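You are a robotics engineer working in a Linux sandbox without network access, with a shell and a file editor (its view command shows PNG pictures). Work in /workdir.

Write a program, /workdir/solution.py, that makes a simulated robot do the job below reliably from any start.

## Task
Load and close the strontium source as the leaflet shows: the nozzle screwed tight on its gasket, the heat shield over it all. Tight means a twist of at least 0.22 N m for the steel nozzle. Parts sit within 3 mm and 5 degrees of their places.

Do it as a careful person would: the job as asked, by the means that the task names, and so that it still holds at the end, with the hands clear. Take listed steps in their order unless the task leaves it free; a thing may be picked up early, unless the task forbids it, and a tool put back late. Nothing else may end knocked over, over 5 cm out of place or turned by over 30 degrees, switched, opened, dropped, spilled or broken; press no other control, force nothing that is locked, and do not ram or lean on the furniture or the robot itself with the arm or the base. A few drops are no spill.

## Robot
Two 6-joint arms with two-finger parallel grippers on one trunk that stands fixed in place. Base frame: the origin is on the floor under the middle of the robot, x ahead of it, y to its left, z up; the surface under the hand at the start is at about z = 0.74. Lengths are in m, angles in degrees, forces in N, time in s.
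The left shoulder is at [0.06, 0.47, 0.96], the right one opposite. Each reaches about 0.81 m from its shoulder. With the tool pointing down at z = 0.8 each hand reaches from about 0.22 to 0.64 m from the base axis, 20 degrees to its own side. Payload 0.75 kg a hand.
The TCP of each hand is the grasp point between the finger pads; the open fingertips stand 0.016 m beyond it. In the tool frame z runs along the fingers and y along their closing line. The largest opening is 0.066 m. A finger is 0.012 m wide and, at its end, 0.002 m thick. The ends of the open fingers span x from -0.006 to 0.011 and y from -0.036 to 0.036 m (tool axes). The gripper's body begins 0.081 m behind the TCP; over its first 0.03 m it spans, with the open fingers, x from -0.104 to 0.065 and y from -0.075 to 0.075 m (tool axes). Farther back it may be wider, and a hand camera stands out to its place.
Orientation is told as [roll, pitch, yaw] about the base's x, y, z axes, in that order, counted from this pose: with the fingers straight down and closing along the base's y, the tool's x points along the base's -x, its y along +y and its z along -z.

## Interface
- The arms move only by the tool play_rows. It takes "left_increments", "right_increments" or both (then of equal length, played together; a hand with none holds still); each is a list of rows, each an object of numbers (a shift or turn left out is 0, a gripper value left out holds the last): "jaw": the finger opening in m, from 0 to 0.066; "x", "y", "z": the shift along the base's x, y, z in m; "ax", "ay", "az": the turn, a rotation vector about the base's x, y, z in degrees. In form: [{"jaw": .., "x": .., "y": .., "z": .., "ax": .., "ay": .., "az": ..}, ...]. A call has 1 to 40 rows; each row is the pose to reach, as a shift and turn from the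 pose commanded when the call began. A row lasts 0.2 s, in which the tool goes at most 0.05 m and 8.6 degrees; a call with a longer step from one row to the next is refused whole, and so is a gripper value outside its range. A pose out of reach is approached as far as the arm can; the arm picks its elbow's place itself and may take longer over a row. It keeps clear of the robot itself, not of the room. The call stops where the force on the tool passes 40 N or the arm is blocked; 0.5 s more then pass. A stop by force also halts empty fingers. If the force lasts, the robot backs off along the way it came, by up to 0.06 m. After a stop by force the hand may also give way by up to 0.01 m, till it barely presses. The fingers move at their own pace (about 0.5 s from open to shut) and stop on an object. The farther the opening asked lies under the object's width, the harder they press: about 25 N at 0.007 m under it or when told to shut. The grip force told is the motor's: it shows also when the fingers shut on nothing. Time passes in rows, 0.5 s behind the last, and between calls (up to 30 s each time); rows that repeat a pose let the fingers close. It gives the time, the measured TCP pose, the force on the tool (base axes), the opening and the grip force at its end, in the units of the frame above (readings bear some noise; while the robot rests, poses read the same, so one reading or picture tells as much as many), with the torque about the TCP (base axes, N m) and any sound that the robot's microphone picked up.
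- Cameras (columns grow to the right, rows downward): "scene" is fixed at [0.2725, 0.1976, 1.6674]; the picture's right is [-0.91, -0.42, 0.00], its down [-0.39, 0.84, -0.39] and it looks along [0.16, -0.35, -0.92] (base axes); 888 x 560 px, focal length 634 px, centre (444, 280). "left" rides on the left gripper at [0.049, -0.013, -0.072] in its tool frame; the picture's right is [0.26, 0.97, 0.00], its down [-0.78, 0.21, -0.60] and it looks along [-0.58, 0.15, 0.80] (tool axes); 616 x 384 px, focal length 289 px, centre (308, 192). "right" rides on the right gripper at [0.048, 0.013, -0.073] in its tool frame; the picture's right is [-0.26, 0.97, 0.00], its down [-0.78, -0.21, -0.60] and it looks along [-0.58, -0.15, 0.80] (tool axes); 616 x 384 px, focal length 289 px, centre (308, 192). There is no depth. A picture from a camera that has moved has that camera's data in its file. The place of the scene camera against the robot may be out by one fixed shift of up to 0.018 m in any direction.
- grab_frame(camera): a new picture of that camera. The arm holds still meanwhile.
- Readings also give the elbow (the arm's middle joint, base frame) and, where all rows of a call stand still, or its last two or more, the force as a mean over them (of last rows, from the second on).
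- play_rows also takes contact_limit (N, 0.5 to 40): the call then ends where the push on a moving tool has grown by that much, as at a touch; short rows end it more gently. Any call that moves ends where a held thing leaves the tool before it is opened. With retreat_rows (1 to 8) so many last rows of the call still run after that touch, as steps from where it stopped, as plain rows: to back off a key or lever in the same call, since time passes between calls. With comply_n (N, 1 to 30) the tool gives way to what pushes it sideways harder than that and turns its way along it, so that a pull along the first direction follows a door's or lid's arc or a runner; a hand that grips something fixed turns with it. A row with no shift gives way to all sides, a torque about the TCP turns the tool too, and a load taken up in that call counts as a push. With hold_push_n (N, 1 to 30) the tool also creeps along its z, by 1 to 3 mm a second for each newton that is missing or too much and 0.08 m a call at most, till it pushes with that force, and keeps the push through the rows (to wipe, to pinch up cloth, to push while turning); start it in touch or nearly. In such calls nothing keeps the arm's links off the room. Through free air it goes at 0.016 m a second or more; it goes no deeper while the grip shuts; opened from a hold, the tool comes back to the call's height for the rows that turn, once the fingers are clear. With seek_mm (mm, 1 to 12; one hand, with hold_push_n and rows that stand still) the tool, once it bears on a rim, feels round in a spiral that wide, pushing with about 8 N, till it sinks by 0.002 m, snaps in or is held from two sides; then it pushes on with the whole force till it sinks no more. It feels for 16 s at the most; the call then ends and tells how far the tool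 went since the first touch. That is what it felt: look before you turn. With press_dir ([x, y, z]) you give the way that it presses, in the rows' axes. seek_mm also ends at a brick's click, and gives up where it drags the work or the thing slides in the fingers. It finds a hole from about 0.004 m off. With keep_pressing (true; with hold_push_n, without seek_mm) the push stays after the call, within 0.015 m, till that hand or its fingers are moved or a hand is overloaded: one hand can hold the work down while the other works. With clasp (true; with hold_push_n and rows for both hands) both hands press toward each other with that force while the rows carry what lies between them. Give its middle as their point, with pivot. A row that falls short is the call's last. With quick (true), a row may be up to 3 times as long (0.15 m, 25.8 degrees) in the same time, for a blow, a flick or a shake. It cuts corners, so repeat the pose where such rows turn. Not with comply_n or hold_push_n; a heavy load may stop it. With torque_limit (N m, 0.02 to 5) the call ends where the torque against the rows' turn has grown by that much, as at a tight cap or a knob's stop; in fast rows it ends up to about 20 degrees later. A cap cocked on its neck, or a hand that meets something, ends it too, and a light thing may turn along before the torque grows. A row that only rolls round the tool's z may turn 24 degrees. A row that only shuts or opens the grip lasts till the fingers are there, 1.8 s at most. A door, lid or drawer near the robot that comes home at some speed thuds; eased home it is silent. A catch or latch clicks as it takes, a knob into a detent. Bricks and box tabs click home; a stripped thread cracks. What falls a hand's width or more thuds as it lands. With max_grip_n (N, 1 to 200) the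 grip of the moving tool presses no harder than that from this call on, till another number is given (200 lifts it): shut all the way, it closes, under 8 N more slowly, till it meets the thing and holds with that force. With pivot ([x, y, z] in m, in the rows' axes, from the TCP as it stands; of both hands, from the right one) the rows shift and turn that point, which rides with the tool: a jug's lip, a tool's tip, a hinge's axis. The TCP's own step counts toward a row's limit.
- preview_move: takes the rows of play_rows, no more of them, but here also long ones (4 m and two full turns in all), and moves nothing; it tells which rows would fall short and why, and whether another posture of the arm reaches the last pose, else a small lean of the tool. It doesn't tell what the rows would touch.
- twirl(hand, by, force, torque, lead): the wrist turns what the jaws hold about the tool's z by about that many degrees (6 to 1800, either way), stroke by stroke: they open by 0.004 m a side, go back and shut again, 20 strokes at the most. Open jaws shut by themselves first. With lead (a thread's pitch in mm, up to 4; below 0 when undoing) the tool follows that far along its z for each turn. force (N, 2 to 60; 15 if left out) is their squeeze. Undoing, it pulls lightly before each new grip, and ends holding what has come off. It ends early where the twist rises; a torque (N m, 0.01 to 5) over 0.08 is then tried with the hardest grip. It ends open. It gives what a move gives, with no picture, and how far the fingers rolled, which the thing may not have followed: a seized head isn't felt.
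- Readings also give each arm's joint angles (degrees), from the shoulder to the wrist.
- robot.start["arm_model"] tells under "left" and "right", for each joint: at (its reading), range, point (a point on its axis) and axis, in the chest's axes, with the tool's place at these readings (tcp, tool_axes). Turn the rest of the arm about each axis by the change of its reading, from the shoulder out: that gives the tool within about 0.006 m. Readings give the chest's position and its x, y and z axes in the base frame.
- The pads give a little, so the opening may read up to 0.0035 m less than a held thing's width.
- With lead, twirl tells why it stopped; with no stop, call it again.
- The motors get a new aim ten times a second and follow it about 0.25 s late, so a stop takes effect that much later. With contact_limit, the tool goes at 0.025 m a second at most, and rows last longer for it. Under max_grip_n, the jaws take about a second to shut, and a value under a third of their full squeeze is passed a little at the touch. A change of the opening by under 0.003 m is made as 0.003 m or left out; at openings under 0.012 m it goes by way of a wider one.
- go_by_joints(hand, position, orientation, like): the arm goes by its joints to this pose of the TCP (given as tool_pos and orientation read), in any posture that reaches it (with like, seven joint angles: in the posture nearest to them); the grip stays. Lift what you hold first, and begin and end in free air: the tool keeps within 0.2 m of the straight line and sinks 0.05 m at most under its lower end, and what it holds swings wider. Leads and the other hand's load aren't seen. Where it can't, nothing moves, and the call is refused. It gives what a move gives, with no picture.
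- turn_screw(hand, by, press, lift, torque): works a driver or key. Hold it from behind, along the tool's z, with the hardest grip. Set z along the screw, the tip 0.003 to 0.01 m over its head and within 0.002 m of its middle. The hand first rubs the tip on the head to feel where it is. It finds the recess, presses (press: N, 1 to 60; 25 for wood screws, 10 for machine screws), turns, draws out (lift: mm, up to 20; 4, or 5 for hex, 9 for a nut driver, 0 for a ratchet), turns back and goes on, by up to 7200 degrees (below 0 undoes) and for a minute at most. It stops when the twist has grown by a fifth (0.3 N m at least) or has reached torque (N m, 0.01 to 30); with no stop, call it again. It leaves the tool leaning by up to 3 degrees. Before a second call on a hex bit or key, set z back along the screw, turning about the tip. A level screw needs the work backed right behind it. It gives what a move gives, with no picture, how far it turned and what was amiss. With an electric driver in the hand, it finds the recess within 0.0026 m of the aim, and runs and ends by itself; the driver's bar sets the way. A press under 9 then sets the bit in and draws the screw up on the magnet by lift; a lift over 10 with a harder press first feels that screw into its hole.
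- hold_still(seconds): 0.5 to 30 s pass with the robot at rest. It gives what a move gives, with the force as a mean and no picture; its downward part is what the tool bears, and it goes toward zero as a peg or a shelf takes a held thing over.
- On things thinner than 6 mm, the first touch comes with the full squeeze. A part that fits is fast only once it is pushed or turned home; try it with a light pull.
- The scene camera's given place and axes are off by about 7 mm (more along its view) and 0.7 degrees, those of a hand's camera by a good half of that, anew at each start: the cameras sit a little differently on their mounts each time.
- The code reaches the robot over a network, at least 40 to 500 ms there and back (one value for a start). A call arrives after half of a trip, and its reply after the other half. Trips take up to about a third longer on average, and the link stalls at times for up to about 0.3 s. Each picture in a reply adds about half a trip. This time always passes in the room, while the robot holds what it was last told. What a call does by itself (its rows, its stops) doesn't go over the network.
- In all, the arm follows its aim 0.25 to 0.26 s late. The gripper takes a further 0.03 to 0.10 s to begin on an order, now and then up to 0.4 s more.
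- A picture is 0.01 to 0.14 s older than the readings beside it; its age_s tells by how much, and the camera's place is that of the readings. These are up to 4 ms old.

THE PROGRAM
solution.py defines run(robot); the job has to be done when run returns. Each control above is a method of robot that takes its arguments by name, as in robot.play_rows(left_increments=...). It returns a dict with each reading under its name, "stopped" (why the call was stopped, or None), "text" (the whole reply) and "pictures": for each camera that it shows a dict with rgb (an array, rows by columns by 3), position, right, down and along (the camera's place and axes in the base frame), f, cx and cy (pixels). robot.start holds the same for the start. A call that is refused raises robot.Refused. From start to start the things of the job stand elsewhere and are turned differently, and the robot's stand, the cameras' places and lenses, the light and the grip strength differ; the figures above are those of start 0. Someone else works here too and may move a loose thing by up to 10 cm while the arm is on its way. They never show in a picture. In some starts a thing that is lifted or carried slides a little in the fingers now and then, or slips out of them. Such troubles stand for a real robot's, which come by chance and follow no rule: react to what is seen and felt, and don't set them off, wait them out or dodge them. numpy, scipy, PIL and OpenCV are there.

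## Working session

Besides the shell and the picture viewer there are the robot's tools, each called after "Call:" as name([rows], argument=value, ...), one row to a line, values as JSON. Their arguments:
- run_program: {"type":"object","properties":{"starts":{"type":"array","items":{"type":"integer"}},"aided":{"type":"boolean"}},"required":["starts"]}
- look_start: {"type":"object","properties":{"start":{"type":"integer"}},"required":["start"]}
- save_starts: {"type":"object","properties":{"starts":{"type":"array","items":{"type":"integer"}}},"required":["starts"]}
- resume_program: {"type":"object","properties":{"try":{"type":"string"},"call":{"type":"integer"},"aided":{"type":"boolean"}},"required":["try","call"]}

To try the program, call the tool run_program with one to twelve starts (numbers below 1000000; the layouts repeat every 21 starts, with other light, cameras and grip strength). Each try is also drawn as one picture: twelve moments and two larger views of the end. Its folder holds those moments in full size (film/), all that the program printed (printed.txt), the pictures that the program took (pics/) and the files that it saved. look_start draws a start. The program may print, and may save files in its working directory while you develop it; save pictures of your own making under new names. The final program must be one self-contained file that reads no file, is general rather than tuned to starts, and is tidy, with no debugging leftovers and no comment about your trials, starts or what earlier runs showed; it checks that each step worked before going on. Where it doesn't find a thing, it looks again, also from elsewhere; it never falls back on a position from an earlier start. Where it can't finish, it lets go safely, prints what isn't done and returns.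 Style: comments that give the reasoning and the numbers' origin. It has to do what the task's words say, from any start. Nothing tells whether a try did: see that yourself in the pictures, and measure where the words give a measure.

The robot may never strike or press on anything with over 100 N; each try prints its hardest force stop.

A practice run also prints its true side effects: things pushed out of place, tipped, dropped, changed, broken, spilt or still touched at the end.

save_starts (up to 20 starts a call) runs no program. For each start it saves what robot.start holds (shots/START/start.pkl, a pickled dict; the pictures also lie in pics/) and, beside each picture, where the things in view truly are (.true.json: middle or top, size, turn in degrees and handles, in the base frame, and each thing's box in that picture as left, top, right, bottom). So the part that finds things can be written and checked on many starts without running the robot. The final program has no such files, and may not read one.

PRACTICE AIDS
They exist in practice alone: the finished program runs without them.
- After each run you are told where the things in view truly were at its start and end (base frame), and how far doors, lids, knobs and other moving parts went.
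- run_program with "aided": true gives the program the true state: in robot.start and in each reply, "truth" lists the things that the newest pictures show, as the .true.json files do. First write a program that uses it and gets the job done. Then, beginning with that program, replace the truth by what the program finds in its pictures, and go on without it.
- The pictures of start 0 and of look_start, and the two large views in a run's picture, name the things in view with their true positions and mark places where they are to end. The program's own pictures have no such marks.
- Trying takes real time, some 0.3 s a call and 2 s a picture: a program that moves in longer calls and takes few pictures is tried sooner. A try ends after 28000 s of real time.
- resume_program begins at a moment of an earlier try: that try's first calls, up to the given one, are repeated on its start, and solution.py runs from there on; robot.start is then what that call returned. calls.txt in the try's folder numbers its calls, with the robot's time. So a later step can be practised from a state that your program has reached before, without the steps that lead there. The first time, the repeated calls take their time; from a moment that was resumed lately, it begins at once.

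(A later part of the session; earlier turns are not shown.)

View /workdir/tmp/a.png

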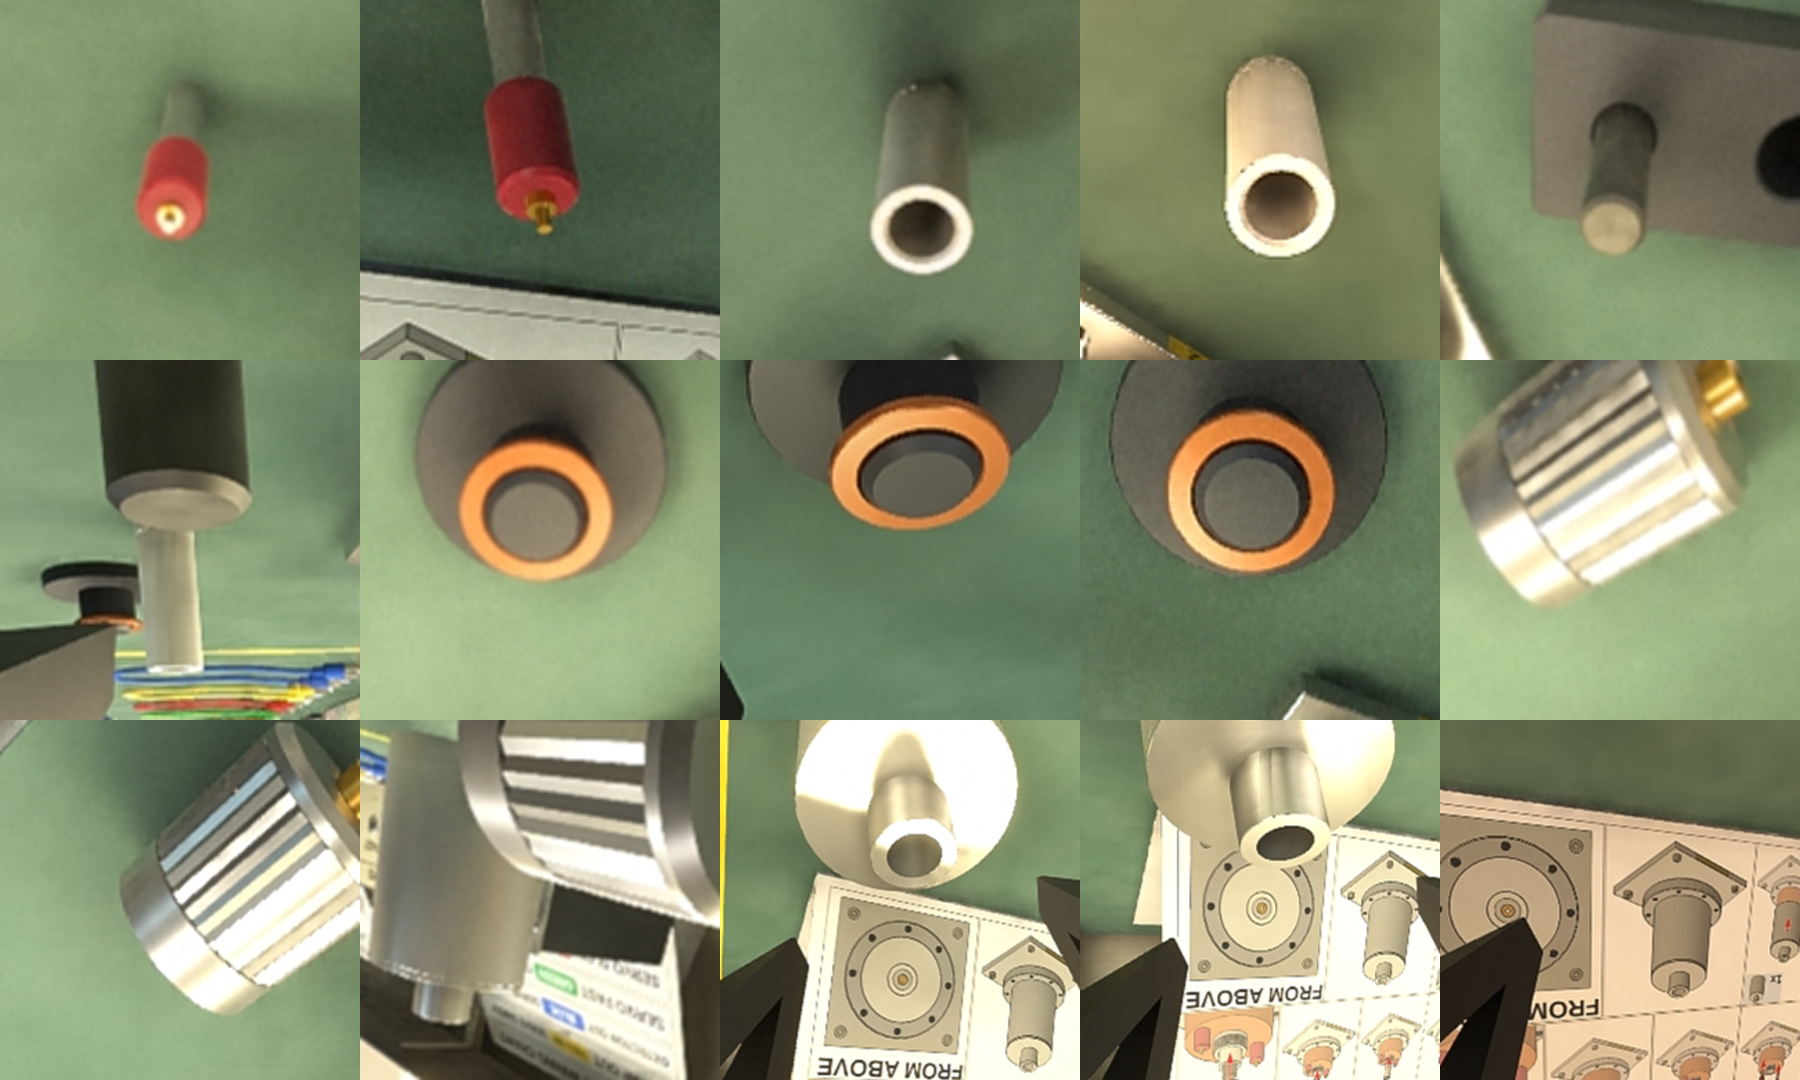

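```bash
cd /workdir && ls && wc -l src/*.py && cat src/a_geom.py src/b_arm.py
```

```text
__pycache__
build.sh
dev.py
fake.py
lib0.py
pics
runs
shots
solution.py
src
start0
tmp
  144 src/a_geom.py
  118 src/b_arm.py
  269 src/c_vision.py
   47 src/d_calib.py
   23 src/hook.py
   54 src/z_exp1.py
  655 total
import cv2
import numpy as np
from scipy.ndimage import map_coordinates
from scipy.optimize import least_squares
from scipy.spatial.transform import Rotation

MM = 0.001
DEG = np.pi / 180
UP = np.array([0.0, 0.0, 1.0])
TABLE = 0.74


class Trouble(Exception):
    """A step cannot be done; the text says why."""


# ---------------------------------------------------------------- geometry
# Poses are 4 x 4 matrices, lengths are in m and angles in radians.

def frame(place=(0, 0, 0), axes=None):
    pose = np.eye(4)
    pose[:3, 3] = place
    if axes is not None:
        pose[:3, :3] = axes
    return pose


def turn(vector):
    return cv2.Rodrigues(np.asarray(vector, float))[0]


def turn_of(axes):
    return Rotation.from_matrix(axes).as_rotvec()


def about_x(angle):
    c, s = np.cos(angle), np.sin(angle)
    return np.array([[1, 0, 0], [0, c, -s], [0, s, c]])


def about_y(angle):
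    c, s = np.cos(angle), np.sin(angle)
    return np.array([[c, 0, s], [0, 1, 0], [-s, 0, c]])


def about_z(angle):
    c, s = np.cos(angle), np.sin(angle)
    return np.array([[c, -s, 0], [s, c, 0], [0, 0, 1]])


def invert(pose):
    return frame(-pose[:3, :3].T @ pose[:3, 3], pose[:3, :3].T)


def carry(pose, points):
    return np.asarray(points) @ pose[:3, :3].T + pose[:3, 3]


def shifted(pose, by):
    return frame(pose[:3, 3] + by, pose[:3, :3])


def nudged(pose, step):
    """The pose shifted by step[:3] and turned about its own origin by step[3:], in base axes."""
    return frame(pose[:3, 3] + step[:3], turn(step[3:6]) @ pose[:3, :3])


def gap(start, end):
    """The step that nudges start into end."""
    return np.r_[end[:3, 3] - start[:3, 3], turn_of(end[:3, :3] @ start[:3, :3].T)]


def norm(vector):
    return np.linalg.norm(vector, axis=-1)


def unit(vector):
    return vector / np.maximum(norm(vector), 1e-12)[..., None]


def wrap(angle):
    return (angle + np.pi) % (2 * np.pi) - np.pi


def level(azimuth):
    return np.array([np.cos(azimuth), np.sin(azimuth), 0.0])


def bearing(vector):
    return np.arctan2(vector[1], vector[0])


# -------------------------------------------------------------- kinematics
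# Link lengths, shoulder places and ranges are those of robot.start["arm_model"]. Six joints move:
# waist, shoulder, elbow, forearm roll, wrist pitch, wrist roll. The left arm reads its waist and its
# rolls with the opposite sign; here both arms count them alike.

SIDE = {"left": 1, "right": -1}
SHOULDER = {name: np.array([0.06, 0.47 * side, 0.96]) for name, side in SIDE.items()}
UPPER_ARM, CRANK = np.hypot(0.06, 0.3), np.arctan2(0.06, 0.3)
FOREARM, HAND = 0.3, 0.1997
DOWN = np.diag([-1.0, 1.0, -1.0])
FLANGE = np.array([[0.0, 0, 1], [0, 1, 0], [-1, 0, 0]])


def tool_axes(azimuth, lean):
    """Fingers closing level, tips leaning from straight down toward the azimuth."""
    return about_z(azimuth) @ about_y(-lean) @ DOWN


def elbow_of(name, joints):
    return SHOULDER[name] + about_z(joints[0]) @ about_y(joints[1] + CRANK)[:, 2] * UPPER_ARM


def forward(name, joints):
    forearm = about_z(joints[0]) @ about_y(joints[1] + joints[2] - np.pi / 2)
    axes = forearm @ about_x(joints[3]) @ about_y(joints[4]) @ about_x(joints[5]) @ FLANGE
    return frame(elbow_of(name, joints) + forearm[:, 0] * FOREARM + axes[:, 2] * HAND, axes)


def inverse(name, pose):
    """Joints for a tool pose (elbow up, wrist bent down); out of reach, those of the stretched arm."""
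    wrist = pose[:3, 3] - pose[:3, 2] * HAND - SHOULDER[name]
    span = min(norm(wrist), UPPER_ARM + FOREARM - 1e-6)
    rise = np.arccos((UPPER_ARM ** 2 + span ** 2 - FOREARM ** 2) / (2 * UPPER_ARM * span))
    bend = np.arccos((UPPER_ARM ** 2 + FOREARM ** 2 - span ** 2) / (2 * UPPER_ARM * FOREARM))
    waist = bearing(wrist)
    shoulder = np.arctan2(norm(wrist[:2]), wrist[2]) - rise - CRANK
    elbow = np.pi - bend + CRANK
    rest = (about_z(waist) @ about_y(shoulder + elbow - np.pi / 2)).T @ pose[:3, :3] @ FLANGE.T
    return np.array([waist, shoulder, elbow, np.arctan2(rest[1, 0], -rest[2, 0]),
                     np.arccos(np.clip(rest[0, 0], -1, 1)), np.arctan2(rest[0, 1], rest[0, 2])])


def jacobian(name, joints):
    here = forward(name, joints)
    return np.array([gap(here, forward(name, joints + step)) for step in np.eye(6) * 1e-5]).T / 1e-5


def ease(joints):
    """How far (radians) a posture is from the ends of the ranges, a straight elbow and a straight wrist."""
    low = np.array([-120, -60, 27, -150, 14, -168]) * DEG
    high = np.array([120, 67, 160, 150, 120, 168]) * DEG
    return min((joints - low).min(), (high - joints).min())


# ------------------------------------------------------------------ motion

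OPEN = 0.066
# Half the width of each joint's dead band: friction holds a joint until its aim is this far ahead.
SLACK = np.array([0.2, 1.25, 0.5, 0.3, 0.35, 0.25]) * DEG
# Where the band's middle lies: the hand's weight draws shoulder and elbow a little under their aim.
SAG = np.array([0.0, -0.55, -0.4, 0.0, 0.0, 0.0]) * DEG


class Arm:
    """One arm: its readings, its calibration and moves that allow for the joints' friction."""

    def __init__(self, robot, name):
        self.robot, self.name = robot, name
        self.zero = np.zeros(6)                  # true joint angle minus its reading
        self.take(robot.start)
        self.aim = forward(name, self.joints)    # the pose last commanded, which rows count from
        self.middle = SAG.copy()                 # middle of each dead band, as aim minus reading
        self.jaw = self.width
        view = View(robot.start["pictures"][name])
        self.given_mount = invert(self.aim) @ view.pose
        self.mount = self.given_mount            # the camera in the tool frame

    def take(self, reply):
        """Keep this arm's readings. The tool pose has more digits than the joint angles, so it refines them."""
        name = self.name
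        sign = np.array([-SIDE[name], 1, 1, -SIDE[name], 1, -SIDE[name]])
        joints = np.delete(reply[name + "_joint angles"], 2) * sign * DEG
        axes = Rotation.from_euler("xyz", reply[name + "_orientation"], degrees=True).as_matrix() @ DOWN
        weight = 1 / np.array([0.05 * MM] * 3 + [0.04 * DEG] * 9)
        miss = np.r_[gap(forward(name, joints), frame(reply[name + "_tool_pos"], axes)), np.zeros(6)]
        slope = np.vstack([jacobian(name, joints), np.eye(6)])
        self.joints = joints + np.linalg.lstsq(slope * weight[:, None], miss * weight, rcond=None)[0]
        self.force = np.array(reply[name + "_wrist_force"])
        self.torque = np.array(reply[name + "_wrist_torque"])
        self.width = reply[name + "_width"]
        self.squeeze = reply[name + "_finger_force"]
        self.reply = reply

    @property
    def pose(self):
        """Where the tool truly is."""
        return forward(self.name, self.joints + self.zero)

    @property
    def lead(self):
        """How far each joint's aim is ahead of its reading."""
        return wrap(inverse(self.name, self.aim) - self.joints)

    def joints_for(self, pose):
        return inverse(self.name, pose) - self.zero

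    def play(self, aims, jaw=None, **options):
        """Command these joint aims, a row each; steps too long for a row are cut up. Tells why it stopped."""
        poses, last = [], inverse(self.name, self.aim)
        for aim in aims:
            count = 1
            while True:
                part = [forward(self.name, last + (aim - last) * (k + 1) / count) for k in range(count)]
                steps = np.array([gap(a, b) for a, b in zip([poses[-1] if poses else self.aim] + part, part)])
                if norm(steps[:, :3]).max() < 0.048 and norm(steps[:, 3:]).max() < 8.3 * DEG:
                    break
                count += 1
            poses += part
            last = aim
        if jaw is not None:
            self.jaw = float(np.clip(jaw, 0, OPEN))
        while poses:
            # A call takes 40 rows, and its rotation vectors must stay well under half a turn.
            steps = [gap(self.aim, pose) for pose in poses[:40]]
            count = next((k for k, step in enumerate(steps) if norm(step[3:]) > 150 * DEG), len(steps))
            rows = [dict(zip(("x", "y", "z", "ax", "ay", "az"), np.r_[step[:3], step[3:] / DEG].tolist()))
                    for step in steps[:count]]
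            if jaw is not None:
                rows[0]["jaw"] = self.jaw
            self.take(self.robot.play_rows(**{self.name + "_increments": rows}, **options))
            if self.reply["stopped"]:
                self.aim = forward(self.name, self.joints)
                self.middle = SAG.copy()
                return self.reply["stopped"]
            self.aim, poses = poses[count - 1], poses[count:]
        return None

    def follow(self, path, jaw=None, free=True, **options):
        """Move through these joint readings. Each joint's aim leads it by its dead band, in the way it goes."""
        start, lead = self.joints, self.lead
        aims, anchor, way = [], start.copy(), np.zeros(6)
        for joints in path:
            moved = np.abs(joints - anchor) > 0.03 * DEG
            way[moved] = np.sign(joints - anchor)[moved]
            anchor[moved] = joints[moved]
            lead = np.where(way != 0, self.middle + way * SLACK, lead)
            aims.append(joints + lead)
        stopped = self.play(aims, jaw, **options)
        if free and not stopped:
            # A joint that has just moved rests at the edge of its band, which tells where the band lies.
            lead = self.lead
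            went = (way != 0) & ((np.abs(self.joints - start) > 0.08 * DEG) | (len(path) > 3))
            self.middle = np.where(went, lead - way * SLACK, np.clip(self.middle, lead - SLACK, lead + SLACK))
        return stopped

    def line(self, pose, step=0.02):
        """Joint readings along the straight way from here to a pose."""
        start = self.pose
        way = gap(start, pose)
        count = int(max(1, np.ceil(norm(way[:3]) / step), np.ceil(norm(way[3:]) / (6 * DEG))))
        return [self.joints_for(nudged(start, way * (k + 1) / count)) for k in range(count)]

    def move(self, pose, step=0.02, jaw=None, **options):
        return self.follow(self.line(pose, step), jaw, **options)

    def set_jaw(self, jaw, rows=3, **options):
        return self.play([inverse(self.name, self.aim)] * rows, jaw, **options)

    def look(self):
        return View(self.robot.grab_frame(camera=self.name)["pictures"][self.name], self)
```

```bash
cd /workdir && cat src/c_vision.py src/d_calib.py
```

```text
# ------------------------------------------------------------------ vision

class View:
    """A picture with its camera's pose; that of a hand camera follows the arm's calibration."""

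    def __init__(self, picture, arm=None):
        self.rgb = cv2.GaussianBlur(np.asarray(picture["rgb"], np.float32), (0, 0), 0.6)
        self.focal = picture["f"]
        # The given centre counts from the picture's corner, an index from the first pixel's middle.
        self.centre = np.array([picture["cx"], picture["cy"]]) - 0.5
        self.size = np.array(self.rgb.shape[1::-1])
        self.pose = frame(picture["position"], Rotation.from_matrix(
            np.array([picture["right"], picture["down"], picture["along"]]).T).as_matrix())
        self.arm = arm
        self.fingers = np.zeros(self.rgb.shape[:2], np.uint8)
        if arm:
            self.joints, self.width = arm.joints.copy(), arm.width
            self.refresh()

    def refresh(self):
        self.tool = forward(self.arm.name, self.joints + self.arm.zero)
        self.pose = self.tool @ self.arm.mount

    @property
    def eye(self):
        return self.pose[:3, 3]

    def project(self, points):
        seen = (np.asarray(points) - self.eye) @ self.pose[:3, :3]
        return seen[..., :2] / np.maximum(seen[..., 2:], 1e-3) * self.focal + self.centre

    def ray(self, pixels):
        flat = (np.asarray(pixels, float) - self.centre) / self.focal
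        return np.concatenate([flat, np.ones_like(flat[..., :1])], -1) @ self.pose[:3, :3].T

    def on_level(self, pixels, height):
        ray = self.ray(pixels)
        return self.eye + ray * ((height - self.eye[2]) / np.minimum(ray[..., 2:], -1e-3))

    def shows(self, pixels, border=3):
        """Which pixels lie in the picture and off the fingers."""
        inside = ((pixels > border) & (pixels < self.size - 1 - border)).all(-1)
        index = np.clip(np.round(pixels), 0, self.size - 1).astype(int)
        return inside & (self.fingers[index[..., 1], index[..., 0]] == 0)

    def sample(self, pixels, image=None):
        image = self.rgb if image is None else image
        where = [pixels[..., 1], pixels[..., 0]]
        if image.ndim == 2:
            return map_coordinates(image, where, order=1, mode="nearest")
        return np.stack([self.sample(pixels, image[..., k]) for k in range(image.shape[2])], -1)

    def pick(self, pixels, image):
        """The nearest pixels' values, zero outside the picture."""
        index = np.clip(pixels + 1.5, 0, self.size + 1).astype(np.int32)
        return np.pad(image, 1)[index[..., 1], index[..., 0]]

    def grain(self, blur):
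        """Edge direction as a complex number of twice the normal's angle, of length 1 on any clear edge."""
        across, down = (cv2.Sobel(self.rgb, -1, *order) / 8 for order in ((1, 0), (0, 1)))
        field = ((across + 1j * down) ** 2).sum(-1)
        field = field / (np.abs(field) + 60) * (self.fingers == 0)
        return cv2.GaussianBlur(field.real, (0, 0), blur) + 1j * cv2.GaussianBlur(field.imag, (0, 0), blur)


# How the colour changes across an edge, going outward. ANY takes whichever change is strongest.
ANY = (0.0, 0.0, 0.0)
DARK = (0.58, 0.58, 0.58)
BRIGHT = (-0.58, -0.58, -0.58)
WARM = (-1.0, 0.5, 0.5)


def edge(points, along, outward, change):
    """Samples of an edge, a row each: place, direction of the edge, way out of the thing, colour change."""
    return np.hstack([np.broadcast_to(part, np.shape(points)) for part in (points, along, outward, change)])


def circle(centre, radius, count, change=ANY):
    angle = (np.arange(count) + 0.5) * 2 * np.pi / count
    out = np.c_[np.cos(angle), np.sin(angle), np.zeros(count)]
    return edge(np.asarray(centre) + radius * out, np.cross(UP, out), out, change)


def flanks(eye, radius, low, high, count, change=ANY):
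    """The two lines where the sight grazes an upright cylinder."""
    if norm(eye[:2]) < radius * 1.05:
        return np.zeros((0, 12))
    heights = (low + (high - low) * (np.arange(count) + 0.5) / count)[:, None] * UP
    outs = [level(bearing(eye) + side * np.arccos(radius / norm(eye[:2]))) for side in (-1, 1)]
    return np.vstack([edge(heights + radius * out, UP, out, change) for out in outs])


def behind(points, eye, radius, low, high, centre=(0, 0)):
    """Which points an upright cylinder hides from the eye."""
    sight = eye - points
    start = points[..., :2] - centre
    rise = np.where(np.abs(sight[..., 2]) < 1e-9, 1e-9, sight[..., 2])
    ends = np.clip([(low - points[..., 2]) / rise, (high - points[..., 2]) / rise], 0, 1)
    first, last = ends.min(0), ends.max(0)
    nearest = np.clip(-(start * sight[..., :2]).sum(-1) / ((sight[..., :2] ** 2).sum(-1) + 1e-12), first, last)
    return (last > first + 1e-4) & (norm(start + nearest[..., None] * sight[..., :2]) < radius)


def outline(view, shape, pose):
    """A shape's visible edge samples in a view: points in the base frame, pixels, outward normals, changes."""
    rows = shape(carry(invert(pose), view.eye))
    points = carry(pose, rows[:, :3])
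    pixels = view.project(points)
    along = unit(view.project(points + rows[:, 3:6] @ pose[:3, :3].T * 1e-4) - pixels)
    normals = np.c_[along[:, 1], -along[:, 0]]
    out = view.project(points + rows[:, 6:9] @ pose[:3, :3].T * 1e-4) - pixels
    normals *= np.where((out * normals).sum(1) < 0, -1, 1)[:, None]
    keep = view.shows(pixels)
    return points[keep], pixels[keep], normals[keep], rows[keep, 9:]


def find_edges(view, pixels, normals, changes, reach):
    """How far along its normal each sample's edge lies (pixels), and whether there is one."""
    steps = np.arange(-reach - 1, reach + 1.01, 0.5)
    colours = view.sample(pixels[:, None] + steps[:, None] * normals[:, None])
    slope, steps = colours[:, 2:] - colours[:, :-2], steps[1:-1]
    score = np.where(changes.any(1)[:, None], (slope * changes[:, None]).sum(-1), norm(slope))
    peak = np.zeros_like(score)
    peak[:, 1:-1] = score[:, 1:-1] * (score[:, 1:-1] >= np.maximum(score[:, 2:], score[:, :-2]))
    best = np.clip((peak * np.exp(-0.5 * (steps / reach) ** 2)).argmax(1), 1, len(steps) - 2)
    index = np.arange(len(pixels))
    before, top, after = (score[index, best + k] for k in (-1, 0, 1))
    offset = steps[best] + 0.25 * (before - after) / np.minimum(before - 2 * top + after, -1e-6)
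    return offset, peak[index, best] > 5      # grain alone changes by less than 5 grey levels a pixel


def edge_scores(view, shape, pose, shifts, grain):
    """For each shift of the pose, how well the picture's edges run along the shape's (about 0 to 1)."""
    points, _, normals, _ = outline(view, shape, pose)
    if not len(points):
        return np.zeros(len(shifts))
    facing = (normals[:, 0] - 1j * normals[:, 1]) ** 2
    return np.concatenate([(view.pick(view.project(points + part[:, None]), grain) * facing).real.mean(1)
                           for part in np.array_split(shifts, len(shifts) // 2000 + 1)])


def peaks(places, scores, apart, count):
    """The indices of the best scores whose places lie well apart."""
    scores, best = np.array(scores), []
    while len(best) < count and np.isfinite(scores.max()):
        best.append(scores.argmax())
        scores[norm(places - places[best[-1]]) < apart] = -np.inf
    return best


def grid(radius, step):
    """Level shifts that fill a disc."""
    line = np.arange(-np.ceil(radius / step), np.ceil(radius / step) + 1) * step
    shifts = np.stack(np.meshgrid(line, line, [0.0]), -1).reshape(-1, 3)
    return shifts[norm(shifts) <= radius + 1e-9]


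class Fit:
    """A fitted pose, its information matrix, and the share of the shape's edges found where they belong."""

    def __init__(self, pose, information, share, count):
        self.pose, self.information, self.share, self.count = pose, information, share, count

    @property
    def place(self):
        return self.pose[:3, 3]


def fit_shape(views, shape, pose, spread, reaches=(6, 4, 3, 2, 2), expected=None):
    """Move a shape until its edges lie on those of the pictures.

    spread: how far each of the six parts of the pose may be from the expected pose (one sigma).
    """
    expected = pose if expected is None else expected
    prior = np.diag(1 / np.square(spread)) if np.ndim(spread) == 1 else np.linalg.inv(spread)
    for reach in reaches:
        slopes, offsets, total = [np.zeros((0, 6))], [np.zeros(0)], 0
        for view in views:
            points, pixels, normals, changes = outline(view, shape, pose)
            if len(points):
                offset, found = find_edges(view, pixels, normals, changes, reach)
                pull = np.stack([((view.project(points + step) - pixels) * normals).sum(1)
                                 for step in np.eye(3) * 1e-5], 1) / 1e-5
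                slopes.append(np.hstack([pull, np.cross(points - pose[:3, 3], pull)])[found])
                offsets.append(offset[found])
                total += len(points)
        slope, offset = np.vstack(slopes), np.concatenate(offsets)
        # Neighbouring samples share their errors, so each counts as if it were a pixel or more off.
        sigma, step, away = max(1.0, reach / 2), np.zeros(6), gap(expected, pose)
        for scale in (reach, reach / 2, reach / 4, reach / 4, reach / 4):
            weight = 1 / (1 + ((offset - slope @ step) / scale) ** 2) / sigma ** 2
            information = slope.T * weight @ slope
            step = np.linalg.solve(information + prior, slope.T * weight @ offset - prior @ away)
        pose = nudged(pose, step)
    good = (np.abs(offset - slope @ step) < 0.8).sum()
    return Fit(pose, information, good / max(total, 1), total)


# ------------------------------------------------------------------ source
# Sizes measured in calibrated hand-camera pictures. The source's frame lies in the middle of the
# copper body's top face, its y axis through the two heater holes.

BODY_RADIUS, BODY_HEIGHT, BODY_TOP = 35 * MM, 36.3 * MM, TABLE + 70 * MM
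NECK_RADIUS, NECK_HEIGHT, BORE_RADIUS = 13.35 * MM, 14.2 * MM, 9.2 * MM
HOLES = np.array([[0, -27.25, 0], [0, 27.25, 0]]) * MM
FLANGE_RADIUS = 51.5 * MM
DOTS = np.array([46 * MM * level(k * np.pi / 4) - BODY_HEIGHT * UP for k in range(8)])


def source_shape(eye, marks=True):
    """The source's edges; without its marks (holes and dots) it looks the same however it is turned."""
    foot = circle(-BODY_HEIGHT * UP, BODY_RADIUS, 50, WARM)
    flange = np.vstack([circle(-BODY_HEIGHT * UP, FLANGE_RADIUS, 40)] + [circle(dot, 3 * MM, 8, DARK) for dot in DOTS if marks])
    rows = np.vstack([circle((0, 0, 0), BODY_RADIUS, 60), foot[((eye - foot[:, :3]) * foot[:, 6:9]).sum(1) > 0],
                      flanks(eye, BODY_RADIUS, -BODY_HEIGHT, 0, 6, WARM),
                      flange[~behind(flange[:, :3], eye, BODY_RADIUS + 1.5 * MM, -BODY_HEIGHT, 0)]]
                     + [circle(hole, 4.05 * MM, 10, DARK) for hole in HOLES if marks])
    rows = rows[~behind(rows[:, :3], eye, NECK_RADIUS + 1.5 * MM, 0, NECK_HEIGHT)]
    return np.vstack([rows, circle(NECK_HEIGHT * UP, NECK_RADIUS, 24), circle(NECK_HEIGHT * UP, BORE_RADIUS, 18, DARK)])


def plain_source_shape(eye):
    return source_shape(eye, marks=False)


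def source_turn(view, pose):
    """Turn the source's pose about its axis until the two holes and the flange's dots fall on dark spots."""
    grey = view.rgb.mean(-1)
    size = 3 * MM / norm(pose[:3, 3] - view.eye) * view.focal
    spots = cv2.GaussianBlur(grey, (0, 0), size * 0.5) - cv2.GaussianBlur(grey, (0, 0), size * 1.5)

    def darkness(angle):
        turned = pose @ frame(axes=about_z(angle))
        eye, marks = carry(invert(turned), view.eye), np.vstack([HOLES, HOLES, DOTS])
        marks = marks[~behind(marks, eye, BODY_RADIUS, -BODY_HEIGHT, 0) & ~behind(marks, eye, NECK_RADIUS, 0, NECK_HEIGHT)]
        return view.sample(view.project(carry(turned, marks)), spots).sum()

    return pose @ frame(axes=about_z(min(np.arange(-90, 90, 1.5) * DEG, key=darkness)))


def first_source_fit(view, pose):
    """Fit the source in a view whose camera may still be centimetres and several degrees off."""
    sight = pose[:3, 3] - view.eye
    across = grid(0.06, 0.008 * norm(sight)) @ view.pose[:3, :3].T
    shifts = np.vstack([across + sight * farther for farther in np.arange(-0.15, 0.16, 0.03)])
    scores = edge_scores(view, plain_source_shape, pose, shifts, view.grain(2.0))
    fits = []
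    for index in peaks(shifts, scores, 0.008, 8):
        start = fit_shape([view], plain_source_shape, shifted(pose, shifts[index]), [0.01] * 3 + [4 * DEG] * 3,
                          (6, 5, 4, 3)).pose
        fits.append(fit_shape([view], source_shape, source_turn(view, start), [0.01] * 3 + [5 * DEG] * 3))
    return max(fits, key=lambda fit: fit.share)


def source_from_above(view):
    """Find the source in the scene picture, anywhere that the hands can work."""
    red, green, blue = np.moveaxis(view.rgb, -1, 0)
    copper = np.clip((red - green) / (red + 20) / 0.25, 0, 1) * np.clip(((red - blue) / (red + 20) - 0.3) / 0.2, 0, 1)
    grain, best = view.grain(1.0), []
    for tile in grid(0.3, 0.08) + [0.47, 0, BODY_TOP]:
        shifts = grid(0.06, 2 * MM)
        scores = edge_scores(view, plain_source_shape, frame(tile), shifts, grain)
        ring = circle(tile, 25 * MM, 16)[:, :3]
        scores += 0.3 * view.pick(view.project(ring + shifts[:, None]), copper).mean(1)
        best.append((scores.max(), tile + shifts[scores.argmax()]))
    score, place = max(best, key=lambda found: found[0])
    return source_turn(view, frame(place)), score


# ------------------------------------------------------------- calibration

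# How far the joints may be from their readings (one sigma): the wrist's rolls are off the most.
ZERO_SPREAD = np.array([1.5, 1.0, 1.0, 3.0, 2.0, 4.0]) * DEG
MOUNT_SPREAD = np.array([2.5 * MM] * 3 + [0.35 * DEG] * 3)


class Calibration:
    """Finds the joints' offsets, the cameras' mounts and the source's pose from all views of the source."""

    def __init__(self, arms, source):
        self.arms, self.sights = arms, []
        self.source = source
        self.values = np.r_[source[:3, 3], bearing(source[:3, 0]), np.zeros(24)]
        # Where the fingers put each camera, and the whitening of that knowledge.
        self.mounts = {arm.name: (arm.given_mount, np.diag(1 / MOUNT_SPREAD)) for arm in arms}

    def add(self, view, fit):
        spin = np.kron(np.eye(2), view.pose[:3, :3].T)
        # The readings' rounding and the joints' creep add about 0.2 mm and 0.08 degrees to each view.
        spread = np.linalg.inv(spin @ fit.information @ spin.T + np.eye(6)) + np.diag([0.2 * MM] * 3 + [0.08 * DEG] * 3) ** 2
        self.sights.append((view.arm, view.joints, invert(view.pose) @ fit.pose,
                            np.linalg.cholesky(np.linalg.inv(spread)).T))

    def unpack(self, values):
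        parts = {arm.name: values[4 + 12 * k:16 + 12 * k] for k, arm in enumerate(self.arms)}
        return (frame(values[:3], about_z(values[3])), {name: part[:6] for name, part in parts.items()},
                {name: part[6:] for name, part in parts.items()})

    def misses(self, values):
        source, zeros, shifts = self.unpack(values)
        mounts = {name: nudged(self.mounts[name][0], shift) for name, shift in shifts.items()}
        rows = [white @ gap(seen, invert(forward(arm.name, joints + zeros[arm.name]) @ mounts[arm.name]) @ source)
                for arm, joints, seen, white in self.sights]
        rows += [zero / ZERO_SPREAD for zero in zeros.values()]
        rows += [self.mounts[name][1] @ shift for name, shift in shifts.items()]
        return np.r_[np.concatenate(rows), (values[2] - BODY_TOP) / (2 * MM)]

    def solve(self):
        self.values = least_squares(self.misses, self.values, loss="soft_l1", f_scale=2.0, x_scale="jac",
                                    max_nfev=12).x
        self.source, zeros, shifts = self.unpack(self.values)
        for arm in self.arms:
            arm.zero = zeros[arm.name]
            arm.mount = nudged(self.mounts[arm.name][0], shifts[arm.name])
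```

```bash
cd /workdir && cat src/z_exp1.py src/hook.py build.sh dev.py fake.py; ls runs runs/005_start2 | head -50
```

```text
def settle(arm,pose,tries=5,tol=0.4*MM):
    for k in range(tries):
        e=gap(arm.pose,pose)
        LOG('   settle',k,(e[:3]/MM).round(2),(e[3:]/DEG).round(2),'dq',((arm.joints_for(pose)-arm.joints)/DEG).round(2),'lead',(arm.lead/DEG).round(2),arm.force)
        if norm(e[:3])<tol or k==tries-1: break
        arm.follow([arm.joints_for(pose)])
def jmove(arm,pose,jaw=None):
    a,b=arm.joints,arm.joints_for(pose);n=int(max(2,np.abs(b-a).max()/(5*DEG)))
    arm.follow([a+(b-a)*(k+1)/n for k in range(n)],jaw)
def viewpose(arm,target,az,lean,dist,pix=(0,-.35),tilt=0):
    R=tool_axes(az,lean)@about_x(tilt);d=arm.mount[:3,:3]@unit(np.array([*pix,1.]))
    return frame(target-R@(arm.mount[:3,3]+d*dist),R)
def run(robot):
    arms=[Arm(robot,n) for n in SIDE]
    park={n:frame([.25,.42*SIDE[n],1.03],DOWN) for n in SIDE}
    for a in arms: jmove(a,park[a.name])
    r=robot.grab_frame(camera='scene');sv=View(r['pictures']['scene']);truth=[t for t in r['truth'] if 'centre' in t]
    S,sc=source_from_above(sv);LOG('scene source',S[:3,3],sc)
    cal=Calibration(arms,S);seen=set()
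    for a in arms:
        az=bearing(S[:3,3]-SHOULDER[a.name])
        for daz,lean,dist,tilt in ((0,10,.24,0),(35,15,.2,6),(-35,15,.2,-6),(-15,35,.2,6),(20,30,.17,-6),(0,5,.17,0)):
            for extra in range(0,50,3):
                P=viewpose(a,cal.source[:3,3],az+daz*DEG,(lean+extra)*DEG,dist+extra*.002,tilt=tilt*DEG)
                if ease(a.joints_for(P))>0:break
            P[2,3]=max(P[2,3],.89);jmove(a,P);v=a.look();f=first_source_fit(v,cal.source)
            e=gap(cal.source,f.pose);LOG(a.name,extra,'share',round(f.share,2),(e[:3]/MM).round(1),(e[3:]/DEG).round(2))
            if f.share>.6: cal.add(v,f);cal.solve()
        LOG('cal',cal.values[:3],cal.values[3]/DEG,a.zero/DEG,gap(a.given_mount,a.mount)/([MM]*3+[DEG]*3))
        for t in truth:
            k=t['name'].split()[-1];c=np.array(t['centre'])
            if k not in('heater','crucible','slug','gasket','nozzle','shield'):continue
            if min(SIDE,key=lambda n:norm(c-SHOULDER[n]))!=a.name:continue
            top=t['foot_top_z'][1];g=np.r_[c[:2],top];az=bearing(c-SHOULDER[a.name])
            for lean in (10,40):
                for extra in range(0,40,3):
                    R=tool_axes(az,(lean+extra)*DEG);P=frame(g+UP*.025-R[:,2]*.015,R)
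                    if ease(a.joints_for(P))>0:break
                jmove(a,frame([*a.pose[:2,3],.93],a.pose[:3,:3])) if lean==10 else None
                jmove(a,frame([*P[:2,3],.92],R));a.move(P);LOG(k,lean+extra)
                settle(a,P,4 if lean==10 else 1);v=a.look();KEEP(k,v,t)
        jmove(a,frame([*a.pose[:2,3],.95],a.pose[:3,:3]))
        P=frame([.36,.12*SIDE[a.name],.93],tool_axes(-SIDE[a.name]*.8,0));jmove(a,P)
        for w in (.066,.05,.035,.02,.008):
            a.set_jaw(w);KEEP('jaw',a.look(),None)
        jmove(a,park[a.name],OPEN)
    L,R=arms
    jmove(L,frame([.36,.0,1.05],tool_axes(-60*DEG,0)))
    for az in (120,75):
      jmove(R,viewpose(R,np.array([.36,0,1.12]),60*DEG,45*DEG,.32,(0,-.1)))
      KEEP('hand',R.look(),L.pose)
      jmove(L,frame([.36,.0,1.05],tool_axes(-30*DEG,0)))
    KEEP('cal',None,(cal.values,[(a.zero,a.mount) for a in arms]))

import pickle as _pk,traceback as _tb
_L=[];_K=[];_CALLS=[]
np.set_printoptions(suppress=True,precision=4,linewidth=200)
def LOG(*a): _L.append('[%d] '%len(_CALLS)+' '.join(str(x) for x in a))
def KEEP(tag,v,extra=None):
    _K.append(dict(tag=tag,extra=extra,call=len(_CALLS),**({} if v is None else dict(pose=v.pose,arm=v.arm.name if v.arm else None,joints=getattr(v,'joints',None),width=getattr(v,'width',None),tool=getattr(v,'tool',None)))))
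class _Spy:
    def __init__(s,r): s._r=r;s.start=r.start;s.Refused=r.Refused
    def __getattr__(s,n):
        f=getattr(s._r,n)
        def g(**k):
            o=f(**k)
            q=dict(o)
            if 'pictures' in q: q['pictures']={c:{**p,'rgb':cv2.imencode('.png',p['rgb'])[1]} for c,p in q['pictures'].items()}
            _CALLS.append((n,k,q));return o
        return g
_run=run
def run(robot):
    try: _run(_Spy(robot))
    except Exception: print(_tb.format_exc()[-1200:]);LOG(_tb.format_exc())
    finally:
        open('log.txt','w').write('\n'.join(_L)+'\n');_pk.dump((robot.start,_CALLS,_K),open('log.pkl','wb'))
#!/bin/sh
cd /workdir; cat src/[a-y]_*.py src/$1.py src/hook.py > solution.py; python3 -c "import ast;ast.parse(open('solution.py').read())"
import sys,glob,pickle,types
def load(extra=()):
    m=types.ModuleType('sol');src=''.join(open(f).read() for f in sorted(glob.glob('/workdir/src/[a-y]_*.py')))
    open('/workdir/tmp/_all.py','w').write(src)
    exec(compile(src,'/workdir/tmp/_all.py','exec'),m.__dict__);return m
import cv2,numpy as np
def runlog(d):
    start,calls,keep=pickle.load(open(f'/workdir/runs/{d}/log.pkl','rb'))
    return start,calls,keep
def picture(calls,n):
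    p=dict(next(iter(calls[n-1][2]['pictures'].values())));p['rgb']=cv2.imdecode(p['rgb'],1);return p
def sheet(ims,cols,path='/workdir/tmp/a.png'):
    ims=list(ims)
    while len(ims)%cols: ims.append(np.zeros_like(ims[0]))
    cv2.imwrite(path,np.vstack([np.hstack(ims[k:k+cols]) for k in range(0,len(ims),cols)]))
"""Kinematics-only stand-in to catch crashes."""
import pickle,sys,numpy as np,os
os.chdir('/workdir/tmp');g={};exec(open('/workdir/solution.py').read(),g)
import json
class F:
    class Refused(Exception):pass
    def __init__(s,i):
        s.start=pickle.load(open(f'/workdir/shots/{i}/start.pkl','rb'));s.st=dict(s.start);s.truth=json.load(open(f'/workdir/shots/{i}/pics/000_scene.true.json'))['things'];s.start['truth']=s.truth
        s.P={n:g['Arm'](s,n).aim for n in g['SIDE']};s.n=0
    def play_rows(s,**k):
        for n in s.P:
            if n+'_increments' in k:
                r=k[n+'_increments'][-1];s.n+=len(k[n+'_increments'])*.2+.8
                s.P[n]=P=g['nudged'](s.P[n],np.array([r[a] for a in('x','y','z','ax','ay','az')])*([1]*3+[np.pi/180]*3))
                q=np.degrees(g['inverse'](n,P))*[-g['SIDE'][n],1,1,-g['SIDE'][n],1,-g['SIDE'][n]]
                s.st[n+'_joint angles']=np.insert(q,2,0);s.st[n+'_tool_pos']=P[:3,3];s.st[n+'_orientation']=g['Rotation'].from_matrix(P[:3,:3]@g['DOWN']).as_euler('xyz',degrees=True)
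        return dict(s.st,pictures={})
    def grab_frame(s,camera): return dict(pictures={camera:s.start['pictures'][camera]},truth=s.truth)
f=F(int(sys.argv[1]));g['run'](f);print('time',f.n)
runs:
003_start2
004_start0
004_start2
005_start11
005_start14
005_start18
005_start2

runs/005_start2:
calls.txt
film
film.png
log.pkl
log.txt
pics
printed.txt
solution.py
```

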